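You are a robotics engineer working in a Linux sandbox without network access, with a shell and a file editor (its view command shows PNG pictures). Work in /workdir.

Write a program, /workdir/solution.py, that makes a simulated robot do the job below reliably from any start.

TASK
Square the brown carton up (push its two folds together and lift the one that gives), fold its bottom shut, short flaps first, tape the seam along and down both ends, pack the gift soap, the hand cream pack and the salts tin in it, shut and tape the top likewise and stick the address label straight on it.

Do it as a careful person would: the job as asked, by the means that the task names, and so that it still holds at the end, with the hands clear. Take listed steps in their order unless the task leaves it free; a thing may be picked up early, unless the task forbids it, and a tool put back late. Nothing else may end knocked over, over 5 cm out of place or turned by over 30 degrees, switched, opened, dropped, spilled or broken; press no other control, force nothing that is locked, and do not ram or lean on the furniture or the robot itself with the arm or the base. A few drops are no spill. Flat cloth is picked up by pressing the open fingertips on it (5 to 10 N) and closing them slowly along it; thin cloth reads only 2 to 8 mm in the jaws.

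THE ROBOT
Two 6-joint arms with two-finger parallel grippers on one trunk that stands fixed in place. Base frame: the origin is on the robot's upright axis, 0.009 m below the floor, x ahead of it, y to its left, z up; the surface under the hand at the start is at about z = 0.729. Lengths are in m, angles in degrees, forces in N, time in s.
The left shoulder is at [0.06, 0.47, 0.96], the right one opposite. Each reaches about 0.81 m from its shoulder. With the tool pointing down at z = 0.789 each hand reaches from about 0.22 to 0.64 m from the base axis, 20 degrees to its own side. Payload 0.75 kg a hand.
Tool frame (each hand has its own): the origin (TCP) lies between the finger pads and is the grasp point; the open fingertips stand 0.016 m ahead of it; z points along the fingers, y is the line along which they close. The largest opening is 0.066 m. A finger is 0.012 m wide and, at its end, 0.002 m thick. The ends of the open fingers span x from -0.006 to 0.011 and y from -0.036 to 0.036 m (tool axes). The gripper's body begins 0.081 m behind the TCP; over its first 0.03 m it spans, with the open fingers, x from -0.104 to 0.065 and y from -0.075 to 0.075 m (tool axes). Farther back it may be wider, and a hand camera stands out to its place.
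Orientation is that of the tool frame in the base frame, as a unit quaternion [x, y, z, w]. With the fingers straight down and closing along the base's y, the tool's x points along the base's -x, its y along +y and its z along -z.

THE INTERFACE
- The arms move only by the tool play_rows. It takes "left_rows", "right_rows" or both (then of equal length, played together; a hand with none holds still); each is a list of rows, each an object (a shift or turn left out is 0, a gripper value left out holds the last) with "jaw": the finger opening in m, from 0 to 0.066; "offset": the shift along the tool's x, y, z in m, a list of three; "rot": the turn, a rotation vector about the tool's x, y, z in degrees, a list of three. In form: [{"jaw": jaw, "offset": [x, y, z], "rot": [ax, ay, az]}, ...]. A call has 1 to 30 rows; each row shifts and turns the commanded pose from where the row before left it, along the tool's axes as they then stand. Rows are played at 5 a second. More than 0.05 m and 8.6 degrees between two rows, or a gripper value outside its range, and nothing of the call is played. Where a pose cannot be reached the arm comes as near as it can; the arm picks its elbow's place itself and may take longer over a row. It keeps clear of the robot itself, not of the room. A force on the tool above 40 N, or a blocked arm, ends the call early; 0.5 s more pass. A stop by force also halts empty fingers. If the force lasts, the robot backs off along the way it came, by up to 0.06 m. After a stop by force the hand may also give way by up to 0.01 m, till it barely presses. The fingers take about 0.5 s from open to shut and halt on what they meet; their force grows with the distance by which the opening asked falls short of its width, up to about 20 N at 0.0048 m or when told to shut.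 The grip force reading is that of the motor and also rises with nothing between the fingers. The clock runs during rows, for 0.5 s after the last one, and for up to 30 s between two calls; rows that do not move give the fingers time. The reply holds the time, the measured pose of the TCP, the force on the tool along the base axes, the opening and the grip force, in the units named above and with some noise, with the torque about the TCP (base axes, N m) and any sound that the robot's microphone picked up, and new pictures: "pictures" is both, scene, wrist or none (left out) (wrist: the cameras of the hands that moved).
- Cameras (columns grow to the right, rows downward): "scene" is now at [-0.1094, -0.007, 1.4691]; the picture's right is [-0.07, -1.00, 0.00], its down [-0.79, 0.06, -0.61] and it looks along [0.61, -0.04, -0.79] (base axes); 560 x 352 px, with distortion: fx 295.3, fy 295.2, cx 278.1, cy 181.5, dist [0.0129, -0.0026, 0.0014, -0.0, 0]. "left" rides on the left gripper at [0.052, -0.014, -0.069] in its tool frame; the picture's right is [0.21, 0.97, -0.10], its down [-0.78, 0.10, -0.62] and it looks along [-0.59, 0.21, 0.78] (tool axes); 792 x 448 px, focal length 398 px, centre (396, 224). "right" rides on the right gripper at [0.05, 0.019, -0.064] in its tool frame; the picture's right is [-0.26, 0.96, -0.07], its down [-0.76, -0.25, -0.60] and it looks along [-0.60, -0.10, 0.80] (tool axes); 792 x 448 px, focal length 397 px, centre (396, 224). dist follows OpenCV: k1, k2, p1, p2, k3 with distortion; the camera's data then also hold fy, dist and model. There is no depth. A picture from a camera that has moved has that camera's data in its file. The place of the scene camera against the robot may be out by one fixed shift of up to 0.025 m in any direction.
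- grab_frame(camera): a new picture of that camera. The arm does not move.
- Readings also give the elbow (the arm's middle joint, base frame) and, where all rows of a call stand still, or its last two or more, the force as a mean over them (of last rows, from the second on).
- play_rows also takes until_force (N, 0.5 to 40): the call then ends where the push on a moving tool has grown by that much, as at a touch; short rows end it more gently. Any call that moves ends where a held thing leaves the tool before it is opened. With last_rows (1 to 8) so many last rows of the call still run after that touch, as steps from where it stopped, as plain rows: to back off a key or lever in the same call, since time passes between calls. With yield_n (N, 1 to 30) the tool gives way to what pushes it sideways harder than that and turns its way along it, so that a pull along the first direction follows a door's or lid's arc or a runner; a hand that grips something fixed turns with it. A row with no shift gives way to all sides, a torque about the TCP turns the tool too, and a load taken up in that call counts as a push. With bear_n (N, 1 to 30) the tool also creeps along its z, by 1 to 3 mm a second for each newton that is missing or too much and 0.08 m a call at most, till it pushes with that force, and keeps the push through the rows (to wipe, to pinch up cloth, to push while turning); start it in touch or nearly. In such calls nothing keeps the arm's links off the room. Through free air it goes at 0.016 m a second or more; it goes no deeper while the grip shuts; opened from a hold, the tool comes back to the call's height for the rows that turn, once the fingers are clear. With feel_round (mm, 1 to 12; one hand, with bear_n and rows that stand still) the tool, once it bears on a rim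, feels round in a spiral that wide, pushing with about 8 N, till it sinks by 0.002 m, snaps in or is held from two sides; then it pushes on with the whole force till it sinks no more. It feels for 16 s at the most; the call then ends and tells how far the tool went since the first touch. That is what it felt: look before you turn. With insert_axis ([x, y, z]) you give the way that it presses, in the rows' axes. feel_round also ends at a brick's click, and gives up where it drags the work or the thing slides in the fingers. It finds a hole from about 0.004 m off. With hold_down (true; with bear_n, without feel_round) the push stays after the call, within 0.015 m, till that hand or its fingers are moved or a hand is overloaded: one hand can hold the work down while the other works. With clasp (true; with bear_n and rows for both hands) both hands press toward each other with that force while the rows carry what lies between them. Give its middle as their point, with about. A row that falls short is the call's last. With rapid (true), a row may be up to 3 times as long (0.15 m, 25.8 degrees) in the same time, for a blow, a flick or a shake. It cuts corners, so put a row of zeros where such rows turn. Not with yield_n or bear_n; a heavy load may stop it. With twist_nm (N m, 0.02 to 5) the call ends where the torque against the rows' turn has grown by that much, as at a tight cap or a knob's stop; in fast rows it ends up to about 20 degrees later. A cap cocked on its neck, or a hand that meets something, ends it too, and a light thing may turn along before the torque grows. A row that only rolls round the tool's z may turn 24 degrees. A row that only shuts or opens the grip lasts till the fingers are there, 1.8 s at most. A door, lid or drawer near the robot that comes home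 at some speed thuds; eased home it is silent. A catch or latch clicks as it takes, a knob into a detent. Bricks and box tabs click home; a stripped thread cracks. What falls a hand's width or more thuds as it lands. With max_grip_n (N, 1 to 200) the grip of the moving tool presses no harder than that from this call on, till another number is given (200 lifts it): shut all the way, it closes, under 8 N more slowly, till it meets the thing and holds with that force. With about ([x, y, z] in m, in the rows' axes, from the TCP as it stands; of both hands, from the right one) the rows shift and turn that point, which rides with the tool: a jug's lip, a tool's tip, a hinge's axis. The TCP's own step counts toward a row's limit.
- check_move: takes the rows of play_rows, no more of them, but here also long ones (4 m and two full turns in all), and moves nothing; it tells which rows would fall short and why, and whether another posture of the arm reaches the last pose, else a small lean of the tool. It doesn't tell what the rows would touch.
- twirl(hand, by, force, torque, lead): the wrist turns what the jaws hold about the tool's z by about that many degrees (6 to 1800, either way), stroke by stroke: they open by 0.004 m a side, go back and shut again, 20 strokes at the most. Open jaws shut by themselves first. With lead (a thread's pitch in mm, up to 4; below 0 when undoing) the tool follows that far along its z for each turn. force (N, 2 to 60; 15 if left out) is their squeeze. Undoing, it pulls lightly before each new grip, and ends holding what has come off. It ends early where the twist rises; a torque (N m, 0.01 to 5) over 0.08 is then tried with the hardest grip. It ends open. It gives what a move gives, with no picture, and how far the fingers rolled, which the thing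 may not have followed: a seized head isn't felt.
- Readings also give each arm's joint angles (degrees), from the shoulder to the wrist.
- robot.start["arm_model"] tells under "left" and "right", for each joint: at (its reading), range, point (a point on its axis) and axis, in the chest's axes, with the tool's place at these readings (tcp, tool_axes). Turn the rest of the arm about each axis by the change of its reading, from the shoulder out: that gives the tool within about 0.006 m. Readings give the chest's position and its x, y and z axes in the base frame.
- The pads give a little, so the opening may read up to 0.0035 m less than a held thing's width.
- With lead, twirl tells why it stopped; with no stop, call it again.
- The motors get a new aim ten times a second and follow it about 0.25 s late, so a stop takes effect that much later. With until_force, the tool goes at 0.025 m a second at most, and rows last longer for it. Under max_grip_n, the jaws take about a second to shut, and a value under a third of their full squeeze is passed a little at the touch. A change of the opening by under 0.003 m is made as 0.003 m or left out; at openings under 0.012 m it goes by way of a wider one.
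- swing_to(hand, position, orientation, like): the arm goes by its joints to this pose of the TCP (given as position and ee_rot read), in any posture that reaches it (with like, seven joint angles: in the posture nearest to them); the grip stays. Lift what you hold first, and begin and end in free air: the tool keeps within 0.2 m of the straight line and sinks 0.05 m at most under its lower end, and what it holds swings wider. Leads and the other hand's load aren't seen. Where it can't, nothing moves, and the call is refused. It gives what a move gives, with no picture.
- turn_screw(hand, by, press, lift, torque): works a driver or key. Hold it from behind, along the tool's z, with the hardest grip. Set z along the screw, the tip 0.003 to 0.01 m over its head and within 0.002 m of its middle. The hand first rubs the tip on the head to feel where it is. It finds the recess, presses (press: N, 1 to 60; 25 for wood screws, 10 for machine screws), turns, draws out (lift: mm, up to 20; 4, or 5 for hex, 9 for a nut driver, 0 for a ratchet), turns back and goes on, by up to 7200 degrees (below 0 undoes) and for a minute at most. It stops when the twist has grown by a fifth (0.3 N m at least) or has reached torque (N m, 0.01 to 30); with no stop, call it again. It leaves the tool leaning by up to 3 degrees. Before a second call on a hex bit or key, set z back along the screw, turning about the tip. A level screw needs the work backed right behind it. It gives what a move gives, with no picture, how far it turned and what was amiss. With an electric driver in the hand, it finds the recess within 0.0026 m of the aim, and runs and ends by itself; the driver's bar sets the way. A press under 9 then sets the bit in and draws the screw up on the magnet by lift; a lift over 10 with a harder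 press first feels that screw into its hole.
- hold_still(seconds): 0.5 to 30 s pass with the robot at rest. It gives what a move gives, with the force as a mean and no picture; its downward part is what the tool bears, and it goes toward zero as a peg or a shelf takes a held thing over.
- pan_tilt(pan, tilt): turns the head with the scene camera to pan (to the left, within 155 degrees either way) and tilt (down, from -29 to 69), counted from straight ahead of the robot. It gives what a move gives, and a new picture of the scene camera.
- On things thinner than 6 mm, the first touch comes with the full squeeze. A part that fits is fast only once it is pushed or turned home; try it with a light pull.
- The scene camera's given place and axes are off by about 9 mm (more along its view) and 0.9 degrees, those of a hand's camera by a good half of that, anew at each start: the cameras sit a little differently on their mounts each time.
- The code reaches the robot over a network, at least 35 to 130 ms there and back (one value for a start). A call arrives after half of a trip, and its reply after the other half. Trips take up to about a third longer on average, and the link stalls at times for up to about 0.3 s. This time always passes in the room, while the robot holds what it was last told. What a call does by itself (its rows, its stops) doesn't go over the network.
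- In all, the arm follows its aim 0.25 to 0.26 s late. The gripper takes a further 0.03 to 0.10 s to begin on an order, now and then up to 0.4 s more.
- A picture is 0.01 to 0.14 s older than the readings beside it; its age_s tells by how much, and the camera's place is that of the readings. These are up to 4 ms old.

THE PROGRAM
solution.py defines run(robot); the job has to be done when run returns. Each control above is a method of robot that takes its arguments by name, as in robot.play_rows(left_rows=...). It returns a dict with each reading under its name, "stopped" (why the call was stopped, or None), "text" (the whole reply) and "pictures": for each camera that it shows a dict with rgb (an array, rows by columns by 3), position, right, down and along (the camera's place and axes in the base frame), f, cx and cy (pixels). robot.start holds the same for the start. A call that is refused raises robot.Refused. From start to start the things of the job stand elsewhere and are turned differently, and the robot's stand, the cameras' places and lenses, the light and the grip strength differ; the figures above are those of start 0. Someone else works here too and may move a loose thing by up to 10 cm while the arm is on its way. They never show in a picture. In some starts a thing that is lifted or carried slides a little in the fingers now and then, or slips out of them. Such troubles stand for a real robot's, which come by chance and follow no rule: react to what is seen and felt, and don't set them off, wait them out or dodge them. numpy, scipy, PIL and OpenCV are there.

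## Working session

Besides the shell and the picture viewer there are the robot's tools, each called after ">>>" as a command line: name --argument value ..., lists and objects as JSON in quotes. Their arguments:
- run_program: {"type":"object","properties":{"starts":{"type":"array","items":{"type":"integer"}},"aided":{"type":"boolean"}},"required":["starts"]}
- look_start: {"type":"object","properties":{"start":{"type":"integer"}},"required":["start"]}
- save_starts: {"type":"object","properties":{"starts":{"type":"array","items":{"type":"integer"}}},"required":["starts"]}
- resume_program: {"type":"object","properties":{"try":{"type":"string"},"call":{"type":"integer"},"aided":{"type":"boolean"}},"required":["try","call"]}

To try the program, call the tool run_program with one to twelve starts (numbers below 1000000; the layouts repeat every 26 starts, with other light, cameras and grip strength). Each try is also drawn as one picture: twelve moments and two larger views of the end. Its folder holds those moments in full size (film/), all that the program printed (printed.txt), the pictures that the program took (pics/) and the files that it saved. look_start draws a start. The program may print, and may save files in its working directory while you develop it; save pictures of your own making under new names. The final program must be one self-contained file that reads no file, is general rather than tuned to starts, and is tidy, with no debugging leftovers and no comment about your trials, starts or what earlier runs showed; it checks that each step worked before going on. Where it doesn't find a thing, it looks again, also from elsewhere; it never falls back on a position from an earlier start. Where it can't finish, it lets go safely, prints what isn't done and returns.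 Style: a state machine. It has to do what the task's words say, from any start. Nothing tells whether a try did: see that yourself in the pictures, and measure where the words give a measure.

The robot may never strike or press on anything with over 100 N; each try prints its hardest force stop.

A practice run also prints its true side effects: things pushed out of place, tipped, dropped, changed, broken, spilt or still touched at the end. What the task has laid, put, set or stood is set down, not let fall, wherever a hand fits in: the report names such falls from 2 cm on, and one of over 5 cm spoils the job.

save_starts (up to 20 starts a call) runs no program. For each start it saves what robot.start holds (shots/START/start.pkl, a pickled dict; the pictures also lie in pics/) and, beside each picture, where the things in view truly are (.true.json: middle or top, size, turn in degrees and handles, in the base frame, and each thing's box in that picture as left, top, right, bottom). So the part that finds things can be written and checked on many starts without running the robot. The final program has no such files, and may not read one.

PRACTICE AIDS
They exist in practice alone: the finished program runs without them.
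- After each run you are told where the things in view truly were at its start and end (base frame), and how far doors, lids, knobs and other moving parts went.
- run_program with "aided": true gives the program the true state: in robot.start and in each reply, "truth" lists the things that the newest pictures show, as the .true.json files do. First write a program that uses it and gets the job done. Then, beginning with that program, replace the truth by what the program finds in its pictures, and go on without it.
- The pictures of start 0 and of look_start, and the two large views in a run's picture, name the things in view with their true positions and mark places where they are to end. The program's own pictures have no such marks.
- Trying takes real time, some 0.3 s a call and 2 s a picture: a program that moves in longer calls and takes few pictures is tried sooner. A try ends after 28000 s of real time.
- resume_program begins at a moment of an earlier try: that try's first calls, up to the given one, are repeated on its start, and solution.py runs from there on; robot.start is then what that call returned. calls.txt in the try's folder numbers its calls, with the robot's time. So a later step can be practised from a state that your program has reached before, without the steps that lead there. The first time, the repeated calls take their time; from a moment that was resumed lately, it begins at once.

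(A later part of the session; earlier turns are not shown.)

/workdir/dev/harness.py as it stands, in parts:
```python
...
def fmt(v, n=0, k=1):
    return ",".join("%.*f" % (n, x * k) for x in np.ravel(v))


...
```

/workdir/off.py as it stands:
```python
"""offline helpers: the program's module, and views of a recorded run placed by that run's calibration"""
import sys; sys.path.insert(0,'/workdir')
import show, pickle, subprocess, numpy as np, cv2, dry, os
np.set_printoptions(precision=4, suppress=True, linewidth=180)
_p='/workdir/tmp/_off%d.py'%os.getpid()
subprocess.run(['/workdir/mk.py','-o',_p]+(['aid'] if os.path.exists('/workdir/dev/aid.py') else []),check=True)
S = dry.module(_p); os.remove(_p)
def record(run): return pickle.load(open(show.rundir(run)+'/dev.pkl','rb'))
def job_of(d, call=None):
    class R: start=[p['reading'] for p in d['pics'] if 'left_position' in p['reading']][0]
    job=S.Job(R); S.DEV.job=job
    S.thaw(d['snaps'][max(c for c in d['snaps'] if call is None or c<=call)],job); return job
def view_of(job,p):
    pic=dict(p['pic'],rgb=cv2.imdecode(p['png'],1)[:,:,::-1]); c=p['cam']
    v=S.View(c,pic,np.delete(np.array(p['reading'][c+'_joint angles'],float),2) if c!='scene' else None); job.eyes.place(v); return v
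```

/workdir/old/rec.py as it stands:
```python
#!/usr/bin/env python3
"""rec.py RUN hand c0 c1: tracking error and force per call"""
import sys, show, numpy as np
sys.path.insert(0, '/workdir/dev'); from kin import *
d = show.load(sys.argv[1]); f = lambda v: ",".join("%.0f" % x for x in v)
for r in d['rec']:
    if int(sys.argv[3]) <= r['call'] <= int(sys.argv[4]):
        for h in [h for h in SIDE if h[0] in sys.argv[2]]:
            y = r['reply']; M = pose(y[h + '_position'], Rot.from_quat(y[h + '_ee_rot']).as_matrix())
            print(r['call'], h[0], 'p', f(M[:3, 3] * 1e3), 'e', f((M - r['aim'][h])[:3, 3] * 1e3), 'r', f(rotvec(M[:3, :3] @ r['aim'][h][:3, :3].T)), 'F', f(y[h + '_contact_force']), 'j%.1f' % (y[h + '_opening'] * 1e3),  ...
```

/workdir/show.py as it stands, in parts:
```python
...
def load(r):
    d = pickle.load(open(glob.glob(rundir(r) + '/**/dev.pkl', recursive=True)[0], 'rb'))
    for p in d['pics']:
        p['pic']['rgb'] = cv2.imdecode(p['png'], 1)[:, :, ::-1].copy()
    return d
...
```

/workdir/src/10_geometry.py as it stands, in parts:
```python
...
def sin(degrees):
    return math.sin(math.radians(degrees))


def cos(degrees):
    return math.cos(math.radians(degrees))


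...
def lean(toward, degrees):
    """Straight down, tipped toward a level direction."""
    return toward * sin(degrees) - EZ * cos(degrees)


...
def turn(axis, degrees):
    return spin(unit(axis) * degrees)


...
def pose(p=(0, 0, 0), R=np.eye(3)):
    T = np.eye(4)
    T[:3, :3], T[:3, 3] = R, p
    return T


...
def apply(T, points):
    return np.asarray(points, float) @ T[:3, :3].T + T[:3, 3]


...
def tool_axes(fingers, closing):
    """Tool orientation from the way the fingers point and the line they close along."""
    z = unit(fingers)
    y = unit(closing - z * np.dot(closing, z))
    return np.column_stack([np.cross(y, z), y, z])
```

View /workdir/runs/061_start1/film.png

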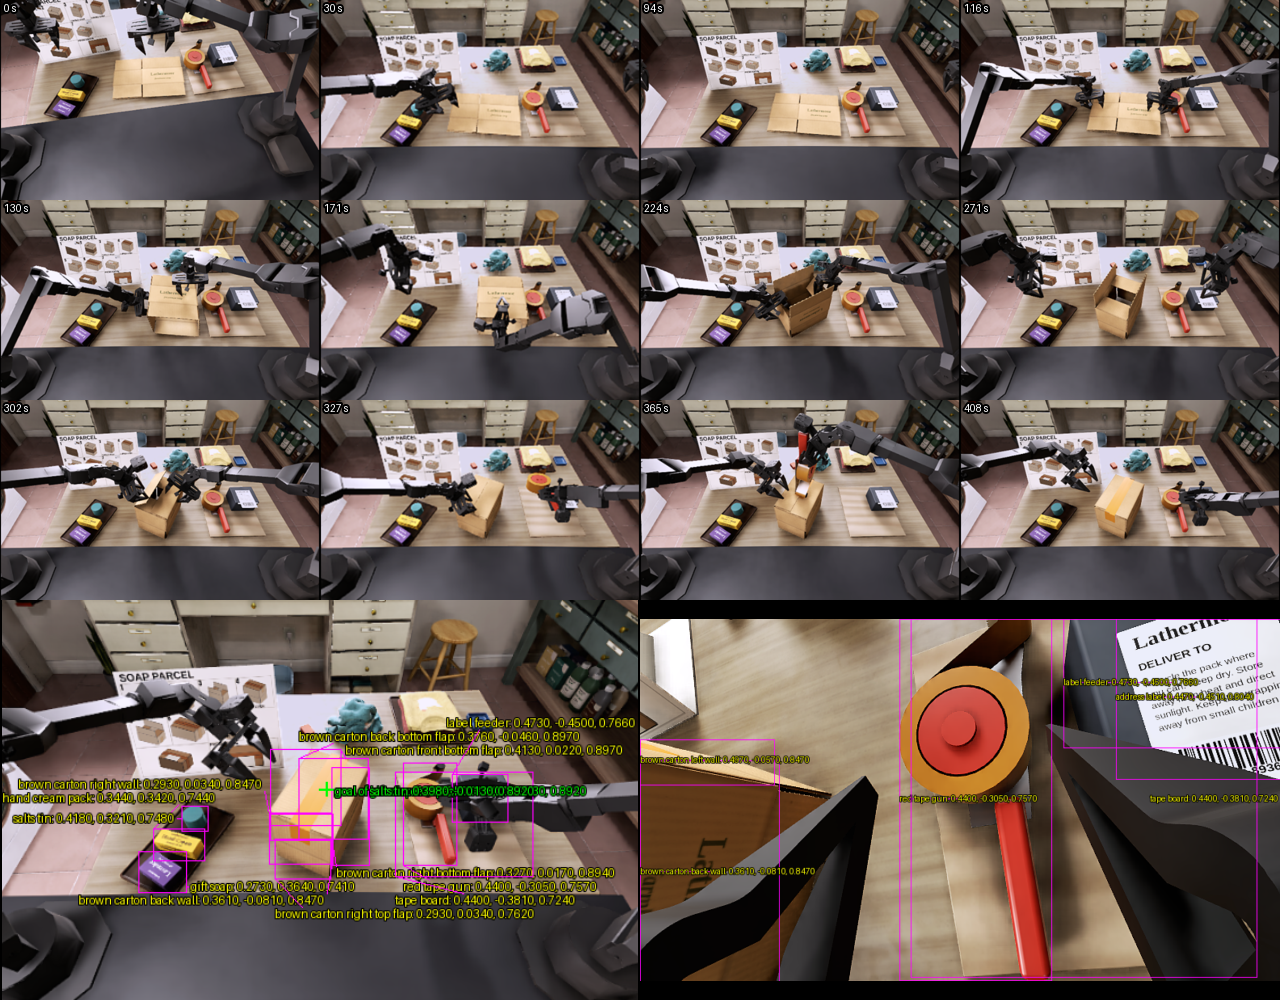

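```bash
cd /workdir && ./lg 61:3 130 | sed -n 5,32p; cat rec.py; ./rec.py 61:3 l 86 112
```

```text
67 == make_room t=69
71 seen 414,11,730 y101 t0 a2
77 shift [-0.02   0.015  0.   ]
77 == square_up t=104
81 seen 400,17,730 y100 t0 a2
86 settle l p 386,182,750 e 1.4,0.7,-0.6 r 0,-0,0 F 4,-3,-6 j65.9
86 settle r p 428,-145,755 e -0.3,-1.9,-1.5 r -0,-0,-0 F 1,1,2 j65.9
89 a2 401,16,731 y100 t0 a2 span 370
91 a8 401,15,735 y99 t0 a5 span 369
93 a17 399,15,747 y100 t0 a15 span 376
95 a26 400,11,759 y100 t0 a24 span 371
97 a36 401,7,771 y100 t0 a35 span 363
99 a46 402,-2,782 y101 t0 a45 span 352
101 a60 404,-16,794 y102 t1 a60 span 333
101 JUMP left [ 43.3953  34.0866 112.3784   8.6507   5.2999 138.304 ] [ 43.1923  34.6086 112.7196  55.4506   3.1219  92.2962]
101 JUMP left [ 43.1923  34.6086 112.7196  55.4506   3.1219  92.2962] [ 43.0161  35.2675 112.9679 112.2687   4.6482  36.2694]
103 a75 404,-25,801 y101 t1 a70 span 315
105 a95 405,-24,802 y102 t1 a73 span 312
107 a100 404,-25,802 y101 t1 a69 span 308
110 alone 409,-65,767 y101 t0 a30
112 over 409,-65,767 y101 t0 a30
112  r p 397,-25,856 e -7.9,-8.6,0.4 r 7,3,-0 F -10,-14,2 j65.9
115 free 409,-65,767 y101 t0 a30
115 == stand_up t=160
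119 seen 409,-65,766 y101 t0 a30
123 pinch 409,-65,767 y101 t0 a30
123  r p 264,-170,863 e -110.5,-33.6,57.3 r 2,30,2 F 0,-3,4 j0.0
129 stands 409,-65,767 y-79 t0 a30
#!/usr/bin/env python3
"""rec.py RUN l|r c0 c1: readings"""
import sys; sys.path.insert(0,'/workdir')
from off import *
d=record(sys.argv[1]); f=S.fmt
for r in d['rec']:
    if int(sys.argv[3])<=r['call']<=int(sys.argv[4]) and r['what'][0]!='grab_frame':
        for h in ('left','right'):
            if h[0] in sys.argv[2]:
                a=job_of(d,r['call']).arms[h]
                print(r['call'],h[0],'p',f(a.pose[:3,3],0,1e3),'e',f((a.pose-a.aim)[:3,3],0,1e3),'q',f(a.joints),'F',f(r['reply'][h+'_contact_force']),'ff',f(a.push[:3]),'j',f(a.opening,1,1e3),r['reply'].get('heard') or '',(r['reply'].get('stopped') or '')[:int(sys.argv[5]) if len(sys.argv)>5 else 0])
86 l p 386,182,750 e 1,1,-1 q 37,33,110,24,27,26 F 4,-3,-6 ff 0,0,0 j 65.9  
87 l p 387,176,752 e 1,1,2 q 37,33,109,23,28,28 F -8,6,3 ff 0,0,0 j 65.9  
88 l p 389,174,753 e 3,-1,2 q 37,33,109,24,28,27 F -5,11,3 ff 1,-8,-0 j 65.9  
90 l p 390,173,753 e 4,-1,3 q 37,33,109,24,28,27 F -8,22,7 ff 3,-16,-0 j 66.2  
92 l p 400,209,753 e 6,-2,2 q 43,32,111,-27,28,163 F -8,23,4 ff 3,-15,-0 j 65.9  
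94 l p 400,201,752 e 5,-2,2 q 44,32,110,-26,29,164 F -10,21,4 ff 2,-13,-0 j 65.9  
96 l p 402,191,752 e 5,-0,2 q 45,34,108,-26,31,164 F -8,19,5 ff 2,-10,-0 j 65.9  
98 l p 403,175,752 e 3,-2,2 q 45,34,108,-23,26,164 F 1,4,2 ff 1,-7,-0 j 65.9  
100 l p 406,153,750 e 2,-2,2 q 44,33,111,-13,12,157 F 1,1,0 ff 1,-5,-0 j 65.9  
102 l p 408,135,751 e -1,10,2 q 44,34,112,17,4,129 F 2,1,4 ff 1,-3,-0 j 65.9  
104 l p 408,133,751 e -7,41,-0 q 43,35,112,34,3,113 F 1,2,3 ff 0,-2,-0 j 65.9  
106 l p 408,134,748 e -7,42,-2 q 43,35,112,39,3,108 F 1,1,2 ff 0,-1,-0 j 65.9  
108 l p 408,133,749 e -7,41,-2 q 43,35,113,37,3,111 F 3,-1,-3 ff 0,0,0 j 65.9  
109 l p 382,268,994 e 3,-25,48 q 35,-5,111,-7,58,139 F 1,-2,-6 ff 0,0,0 j 65.9  
111 l p 382,268,995 e 3,-25,49 q 35,-5,111,-7,58,139 F 2,-1,-7 ff 0,0,0 j 65.9  
```

```bash
cd /workdir && sed -n 100,108p runs/061_start3/calls.txt | cut -c1-400; ./py - <<'E'
from off import *
d=record('61:3')
for r in d['rec']:
    if r['call'] in (104,): print({k:v for k,v in r['reply'].items() if k!='truth'})
E
```

```text
100 132.9 s play_rows
101 132.9 s grab_frame
102 134.2 s play_rows
103 134.3 s grab_frame
104 135.1 s play_rows
105 135.1 s grab_frame
106 136.1 s play_rows
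107 136.1 s grab_frame
108 137.5 s play_rows
{'stopped': None, 'time_s': 135.1, 'left_position': [0.4072, 0.1313, 0.7511], 'left_ee_rot': [0.753, -0.604, 0.259, 0.039], 'left_contact_force': [1.2, 2.5, 3.2], 'left_moment': [0.21, 0.19, -0.25], 'left_opening': 0.0659, 'left_gripper_force': 0.1, 'left_joint angles': [43.5, 34.5, 0.0, 112.1, 33.5, 3.6, 113.0], 'left_elbow': [0.2189, 0.319, 1.174], 'left hand out of reach, approached as far as the arm can': "row 1 (row 1: the arm can't take that pose from this posture; short by 0.004 m and 2.0 degrees)", 'right_position': [0.4232, -0.1265, 0.8882], 'right_ee_rot': [-0.101, 0.994, 0.051, 0.005], 'right_contact_force': [-10.1, -11.6, 2.3], 'right_moment': [0.19, -0.19, -0.05], 'right_opening': 0.0659, 'right_gripper_force': 0.1, 'right_joint angles': [41.7, 30.6, 0.0, 79.2, 4.8, 66.5, 28.3], 'right_elbow': [0.2122, -0.3352, 1.188], "left joints allow a turn about the tool's z of": [300.0, -80.0], "right joints allow a turn about the tool's z of": [140.0, -200.0], 'chest position': [-0.0002, 0.0002, 0.9601], 'chest axes': [[1.0, 0.0, 0.0], [0.0, 1.0, 0.0], [0.0, 0.0, 1.0]], 'head pan, tilt': [0.0, 49.9]}
```

```bash
cd /workdir && ./py - <<'E'
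import pickle,glob,collections
c=collections.defaultdict(list)
for f in sorted(glob.glob('runs/0[4-6]*/dev.pkl')):
    d=pickle.load(open(f,'rb'))
    for r in d['rec']:
        for k,v in r.get('reply',{}).items():
            if not k.startswith(('left_','right_')) and k not in('truth','text','time_s') and 'joints allow' not in k and 'chest' not in k and 'head' not in k and v: c[k].append((f[5:8],r['call'],str(v)[:150]))
for k,v in c.items():
    print(k,len(v)); 
    seen=set()
    for x in v:
        if x[2][:25] not in seen and len(seen)<8: seen.add(x[2][:25]); print('   ',x)
E
```

```text
heard 52
    ('041', 204, 'rip')
    ('041', 213, 'rip, rip, rip, rip')
    ('042', 234, 'snap')
    ('043', 213, 'rip, rip, rip')
    ('057', 216, 'rip, rip')
stopped 5
    ('048', 105, 'stopped in row 2 (right hand): the force on the tool passed its limit at 40 N (the readings are from after the stop); the commanded pose is now the me')
    ('048', 102, 'stopped in row 3 (right hand): the arm was blocked (hand on something outside); the commanded pose is now the measured one')
    ('052', 101, 'stopped in row 3 (left hand): the force on the tool passed its limit at 45 N (the readings are from after the stop); the commanded pose is now the mea')
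    ('055', 145, 'stopped in row 14 (left hand): the force on the tool passed its limit at 40 N (the readings are from after the stop); the commanded pose is now the me')
stops so far 5
    ('048', 105, '1, the hardest at 40 N')
    ('048', 102, '1')
    ('052', 101, '1, the hardest at 45 N')
stopped in row 2 (right hand) 1
    ('048', 105, 'the force on the tool passed its limit at 40 N (the readings are from after the stop); the commanded pose is now the measured one')
stopped in row 3 (right hand) 2
    ('048', 102, 'the arm was blocked (hand on something outside); the commanded pose is now the measured one')
    ('049', 93, 'the arm was blocked; the commanded pose is now the measured one')
stopped in row 3 (left hand) 1
    ('052', 101, 'the force on the tool passed its limit at 45 N (the readings are from after the stop); the commanded pose is now the measured one')
right hand out of reach, approached as far as the arm can 3
    ('054', 126, "row 8 (row 8: the arm would meet the robot's body; short by 0.003 m and 5.0 degrees)")
    ('061', 121, "row 2 (row 2: the arm would meet the robot's body; short by 0.006 m and 0.0 degrees)")
    ('061', 128, 'row 9 (row 9: joint 5 at its end (1 is at the shoulder); short by 0.007 m and 1.0 degrees)')
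stopped in row 14 (left hand) 1
    ('055', 145, 'the force on the tool passed its limit at 40 N (the readings are from after the stop); the commanded pose is now the measured one')
left hand out of reach, approached as far as the arm can 2
    ('061', 102, "row 3 (row 3: the arm can't take that pose from this posture; short by 0.003 m and 2.0 degrees)")
    ('061', 104, "row 1 (row 1: the arm can't take that pose from this posture; short by 0.004 m and 2.0 degrees)")
```

```bash
cd /workdir && cat > tmp/pk.py <<'E'
from off import *
from scipy.optimize import differential_evolution as de
def box(x,y,z,n=5): return np.array([[a,b,c] for a in np.linspace(*x,n) for b in y for c in np.linspace(*z,3)])
G=np.vstack([box((-.02,.02),(-.075,.075),(-.097,-.075),2),box((-.035,.025),(-.03,.03),(-.14,-.097),2),box((-.11,-.035),(-.025,.025),(-.14,-.098),12),
  box((.04,.065),(-.037,.012),(-.092,-.06),2),np.array([[.035*S.cos(a),.035*S.sin(a),z] for a in range(0,360,30) for z in np.linspace(-.22,-.14,9)]),box((-.026,.026),(-.058,.058),(-.07,-.045),2)])
def clear(T):
    p=S.apply(T,G); h=np.minimum(0.11-abs(p[:,0]),0.075-abs(p[:,1])); v=p[:,2]-0.1795
    return np.where(v<0,h,np.where(h>0,np.hypot(h,v),v)).min()
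def tool(x,y,z,yaw,phi,psi):  # yaw: closing axis from the long axis
    return S.pose((x,y,z),S.turn(S.EZ,yaw)@S.turn(S.EY,psi)@S.tool_axes(S.lean(S.EY,phi),-S.EX))
if __name__=='__main__':
  print(tool(0,0,0,0,20,0)[:3,:3])
  for z in (0.042,0.052,0.062):
    for x in (0,0.03,0.05,0.07):
      for pm in (0.01,15):
        r=de(lambda v:-clear(tool(x,v[0],z,*v[1:])),[(-.04,.04),(-90,90),(-10,40),(-pm,pm)],seed=1,popsize=12,maxiter=40,tol=1e-3,polish=False)
        print('z',z,'x',x,'clear %.0f y %.0f yaw %.0f phi %.0f psi %.0f'%(-1e3*r.fun,1e3*r.x[0],*r.x[1:]),end=' | ')
      print()
E
./py tmp/pk.py; ./py - <<'E'
import json,glob
d=json.load(open(glob.glob('shots/3/pics/*scene*.true.json')[0]))
d=d if isinstance(d,list) else d.get('things',d)
for t in d:
    if 'front top' in t['name'] or 'soap' in t['name'] or 'label' in t['name']: print(t)
E
```

```text
[[ 0.     -1.      0.    ]
 [-0.9397  0.      0.342 ]
 [-0.342   0.     -0.9397]]
z 0.042 x 0 clear -0 y 0 yaw 61 phi 0 psi -0 | z 0.042 x 0 clear 4 y 33 yaw -45 phi 31 psi 4 | 
z 0.042 x 0.03 clear -0 y -0 yaw 90 phi 6 psi 0 | z 0.042 x 0.03 clear 4 y 34 yaw -45 phi 31 psi 4 | 
z 0.042 x 0.05 clear -0 y 0 yaw -90 phi 31 psi -0 | z 0.042 x 0.05 clear 4 y 33 yaw -45 phi 31 psi 4 | 
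z 0.042 x 0.07 clear 3 y 32 yaw -47 phi 35 psi -0 | z 0.042 x 0.07 clear 4 y 32 yaw -47 phi 36 psi -2 | 
z 0.052 x 0 clear 7 y 32 yaw 39 phi 32 psi 0 | z 0.052 x 0 clear 8 y 34 yaw 39 phi 28 psi -7 | 
z 0.052 x 0.03 clear 6 y 38 yaw -35 phi 33 psi -0 | z 0.052 x 0.03 clear 6 y 39 yaw -35 phi 27 psi 10 | 
z 0.052 x 0.05 clear 6 y 38 yaw -35 phi 33 psi 0 | z 0.052 x 0.05 clear 6 y 38 yaw -35 phi 32 psi 1 | 
z 0.052 x 0.07 clear 4 y 34 yaw -45 phi 37 psi -0 | z 0.052 x 0.07 clear 5 y 31 yaw -44 phi 38 psi -6 | 
z 0.062 x 0 clear 12 y 31 yaw 32 phi 29 psi -0 | z 0.062 x 0 clear 13 y 32 yaw 31 phi 27 psi -3 | 
z 0.062 x 0.03 clear 9 y 40 yaw -10 phi 28 psi -0 | z 0.062 x 0.03 clear 10 y 40 yaw -4 phi 29 psi -3 | 
z 0.062 x 0.05 clear 7 y 40 yaw -31 phi 32 psi -0 | z 0.062 x 0.05 clear 8 y 40 yaw -28 phi 31 psi -3 | 
z 0.062 x 0.07 clear 4 y 36 yaw -44 phi 39 psi 0 | z 0.062 x 0.07 clear 6 y 38 yaw -34 phi 39 psi -12 | 
{'name': 'gift soap', 'centre': [0.499, 0.449, 0.744], 'size': [0.086, 0.053, 0.03], 'yaw': -167.0, 'tilt': 0, 'foot_top_z': [0.729, 0.759], 'box': [156, 130, 177, 156]}
{'name': 'address label', 'centre': [0.438, -0.412, 0.808], 'size': [0.076, 0.114, 0.0], 'yaw': -84.0, 'tilt': 0, 'foot_top_z': [0.807, 0.808], 'box': [426, 154, 465, 186]}
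{'name': 'brown carton front top flap', 'centre': [0.488, 0.102, 0.726], 'handles': [[0.517, 0.107, 0.726]], 'moves': 'turns', 'axis': [0.19, -0.98, 0.0], 'pivot': [0.45, 0.095, 0.726], 'now': 0.0, 'shut_open': [90.0, 0.0], 'box': [279, 148, 282, 164]}
```

```bash
cd /workdir && cat > tmp/pk2.py <<'E'
from tmp.pk import *
def clear2(T,b=55):
    p=S.apply(T,G); out=[]
    for h,w,half in ((0.11-p[:,0],p[:,1],.075),(0.11+p[:,0],p[:,1],.075),(0.075+p[:,1],p[:,0],.11)):
        v=np.maximum(p[:,2]-0.1795,abs(w)-half); out.append(np.where(v<0,h,np.where(h>0,np.hypot(h,v),v)).min())
    h=0.075-p[:,1]; v=p[:,2]-0.1045
    n=h*S.cos(b)+v*S.sin(b); a=-h*S.sin(b)+v*S.cos(b)
    out.append(np.where(a>0.075,np.hypot(a-.075,np.maximum(n,0)),np.maximum(h,n)).min())
    return min(out)
z=0.037
for x in (0,0.03,0.05,0.065):
  for y in (-0.02,0,0.02,0.035):
    r=de(lambda v:-clear2(tool(x,y,z,v[0],v[1],0)),[(-180,180),(-25,40)],seed=1,popsize=25,maxiter=30,tol=1e-3,polish=False)
    print('x',x,'y',y,'clear %.0f yaw %.0f phi %.0f'%(-1e3*r.fun,*r.x),end=' | ')
  print()
E
./py tmp/pk2.py
```

```text
x 0 y -0.02 clear 2 yaw 36 phi -7 | x 0 y 0 clear 13 yaw 35 phi 2 | x 0 y 0.02 clear 17 yaw 22 phi 10 | x 0 y 0.035 clear 23 yaw 0 phi 15 | 
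x 0.03 y -0.02 clear 3 yaw -146 phi 30 | x 0.03 y 0 clear 10 yaw 40 phi -0 | x 0.03 y 0.02 clear 10 yaw -29 phi 8 | x 0.03 y 0.035 clear 11 yaw -20 phi 19 | 
x 0.05 y -0.02 clear -2 yaw 47 phi -12 | x 0.05 y 0 clear -0 yaw 90 phi -15 | x 0.05 y 0.02 clear 1 yaw -70 phi 32 | x 0.05 y 0.035 clear 6 yaw -33 phi 27 | 
x 0.065 y -0.02 clear -0 yaw -142 phi 32 | x 0.065 y 0 clear -0 yaw 90 phi -17 | x 0.065 y 0.02 clear 1 yaw -70 phi 33 | x 0.065 y 0.035 clear 3 yaw -44 phi 34 | 
```

```bash
cd /workdir && cat > tmp/pk3.py <<'E'
from off import *
from scipy.optimize import minimize
def box(x,y,z,n=2): return np.array([[a,b,c] for a in np.linspace(*x,n) for b in y for c in z])
M=np.array([[x,y,z] for x,z in ((-.114,-.117),(-.104,-.096),(-.094,-.1),(-.085,-.105),(-.075,-.11),(-.066,-.114),(-.05,-.12)) for y in(-.022,.022)])
G=np.vstack([box((-.02,.02),(-.075,.075),(-.097,-.078)),box((-.035,.025),(-.03,.03),(-.14,-.097)),M,
  box((.04,.065),(-.033,.005),(-.09,-.065)),np.array([[.03*S.cos(a),.03*S.sin(a),z] for a in range(0,360,45) for z in np.linspace(-.22,-.14,9)])])
def clearp(p):
    h=np.minimum(0.11-abs(p[:,0]),0.075-abs(p[:,1])); v=p[:,2]-0.1795
    return np.where(v<0,h,np.where(h>0,np.hypot(h,v),v))
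def soft(p):
    h=np.minimum(0.11-abs(p[:,0]),0.075-abs(p[:,1])); v=p[:,2]-0.1795
    return np.maximum(h,v)
def tool(x,y,z,yaw,phi,psi): return S.pose((x,y,z),S.turn(S.EZ,yaw)@S.turn(S.EY,psi)@S.tool_axes(S.lean(S.EY,phi),-S.EX))
IT=[(.054,.087,.032),(.038,.104,.034),(.054,.054,.044)]
def outline(k,v):
    x,y,yaw,phi,psi,off=v; w,l,h=IT[k]; R=S.turn(S.EZ,yaw)[:2,:2]; c=np.array([x,y])+R@[-(h/2+.003)*S.sin(psi),-off*(k<2)]
    t=np.linspace(-1,1,7); P=np.array([[S.cos(a),S.sin(a)] for a in range(0,360,20)]) if k==2 else np.vstack([np.c_[t,t*0+s] for s in(-1,1)]+[np.c_[t*0+s,t] for s in(-1,1)])
    return c,R,(P*[w/2,l/2])@R.T+c
def gap(k,c,R,P):
    b=abs((P-c)@R)-np.array(IT[k][:2])/2; return (np.linalg.norm(np.maximum(b,0),axis=1)+np.minimum(b.max(1),0)).min()
sc=np.array([1e-3,1e-3,1,1,1,1e-3])
def cons(u,fall):
    V=u[:-1].reshape(3,6)*sc; O=[outline(k,V[k]) for k in range(3)]; t=u[-1]*1e-3
    c=[soft(S.apply(tool(v[0],v[1],.007+IT[k][2]+.003+fall,*v[2:5]),G))-t for k,v in enumerate(V)]
    c+=[(np.array([.11,.075])-abs(o[2])).min(0)-.006 for o in O]
    c+=[[gap(0,*O[0][:2],O[1][2])-.008,gap(1,*O[1][:2],O[0][2])-.008,gap(0,*O[0][:2],O[2][2])-.006,gap(1,*O[1][:2],O[2][2])-.006]]
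    return np.concatenate(c)*1e3
if __name__=='__main__':
  rng=np.random.default_rng(0); res=[]
  for i in range(40):
    xs=rng.permutation([-50,0,55]); u=np.r_[np.ravel([[x,30,-x*.6+rng.normal()*25,28,0,10] for x in xs]),0]
    r=minimize(lambda u:-u[-1]+2e-4*(u[:-1].reshape(3,6)[:,3:]**2).sum(),u,method='SLSQP',bounds=[(-90,90),(-50,50),(-90,90),(0,40),(-12,12),(0,15)]*3+[(-50,50)],constraints=dict(type='ineq',fun=cons,args=(0.012,)),options=dict(maxiter=60))
    if cons(r.x,.012).min()>-.3: res.append(r.x)
  for u in sorted(res,key=lambda u:-u[-1])[:10]: print('%.1f'%u[-1],' | '.join(S.fmt(v) for v in u[:-1].reshape(3,6)))
E
time ./py tmp/pk3.py
```

```text
8.7 -50,31,32,31,0,15 | 15,26,29,25,-6,15 | 66,42,-34,35,-9,5
8.7 -50,31,32,31,0,15 | 16,26,26,25,-6,15 | 71,34,-39,35,-9,6
8.7 -50,31,32,31,0,15 | 15,26,27,25,-6,15 | 69,36,-35,33,-12,0
8.4 -53,29,32,32,2,13 | 64,30,-41,31,-4,15 | 9,42,-20,17,2,0
8.3 -55,31,34,32,2,15 | 64,30,-41,31,-4,15 | 9,42,4,17,0,3
8.3 -55,31,34,32,2,15 | 64,30,-41,31,-4,15 | 5,39,40,23,-12,6
8.0 -49,26,30,29,1,9 | 64,29,-40,30,-5,15 | 10,42,-20,17,2,0
8.0 -49,26,30,29,2,9 | 64,28,-41,30,-4,15 | 9,42,-20,16,0,4
7.9 -49,26,30,29,2,9 | 64,29,-40,30,-5,15 | 10,42,-10,16,-0,0
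7.6 64,30,-41,32,-3,15 | -58,27,40,27,2,12 | -5,42,25,17,-3,3
real	0m22.286s
user	0m44.042s
sys	0m0.076s
```

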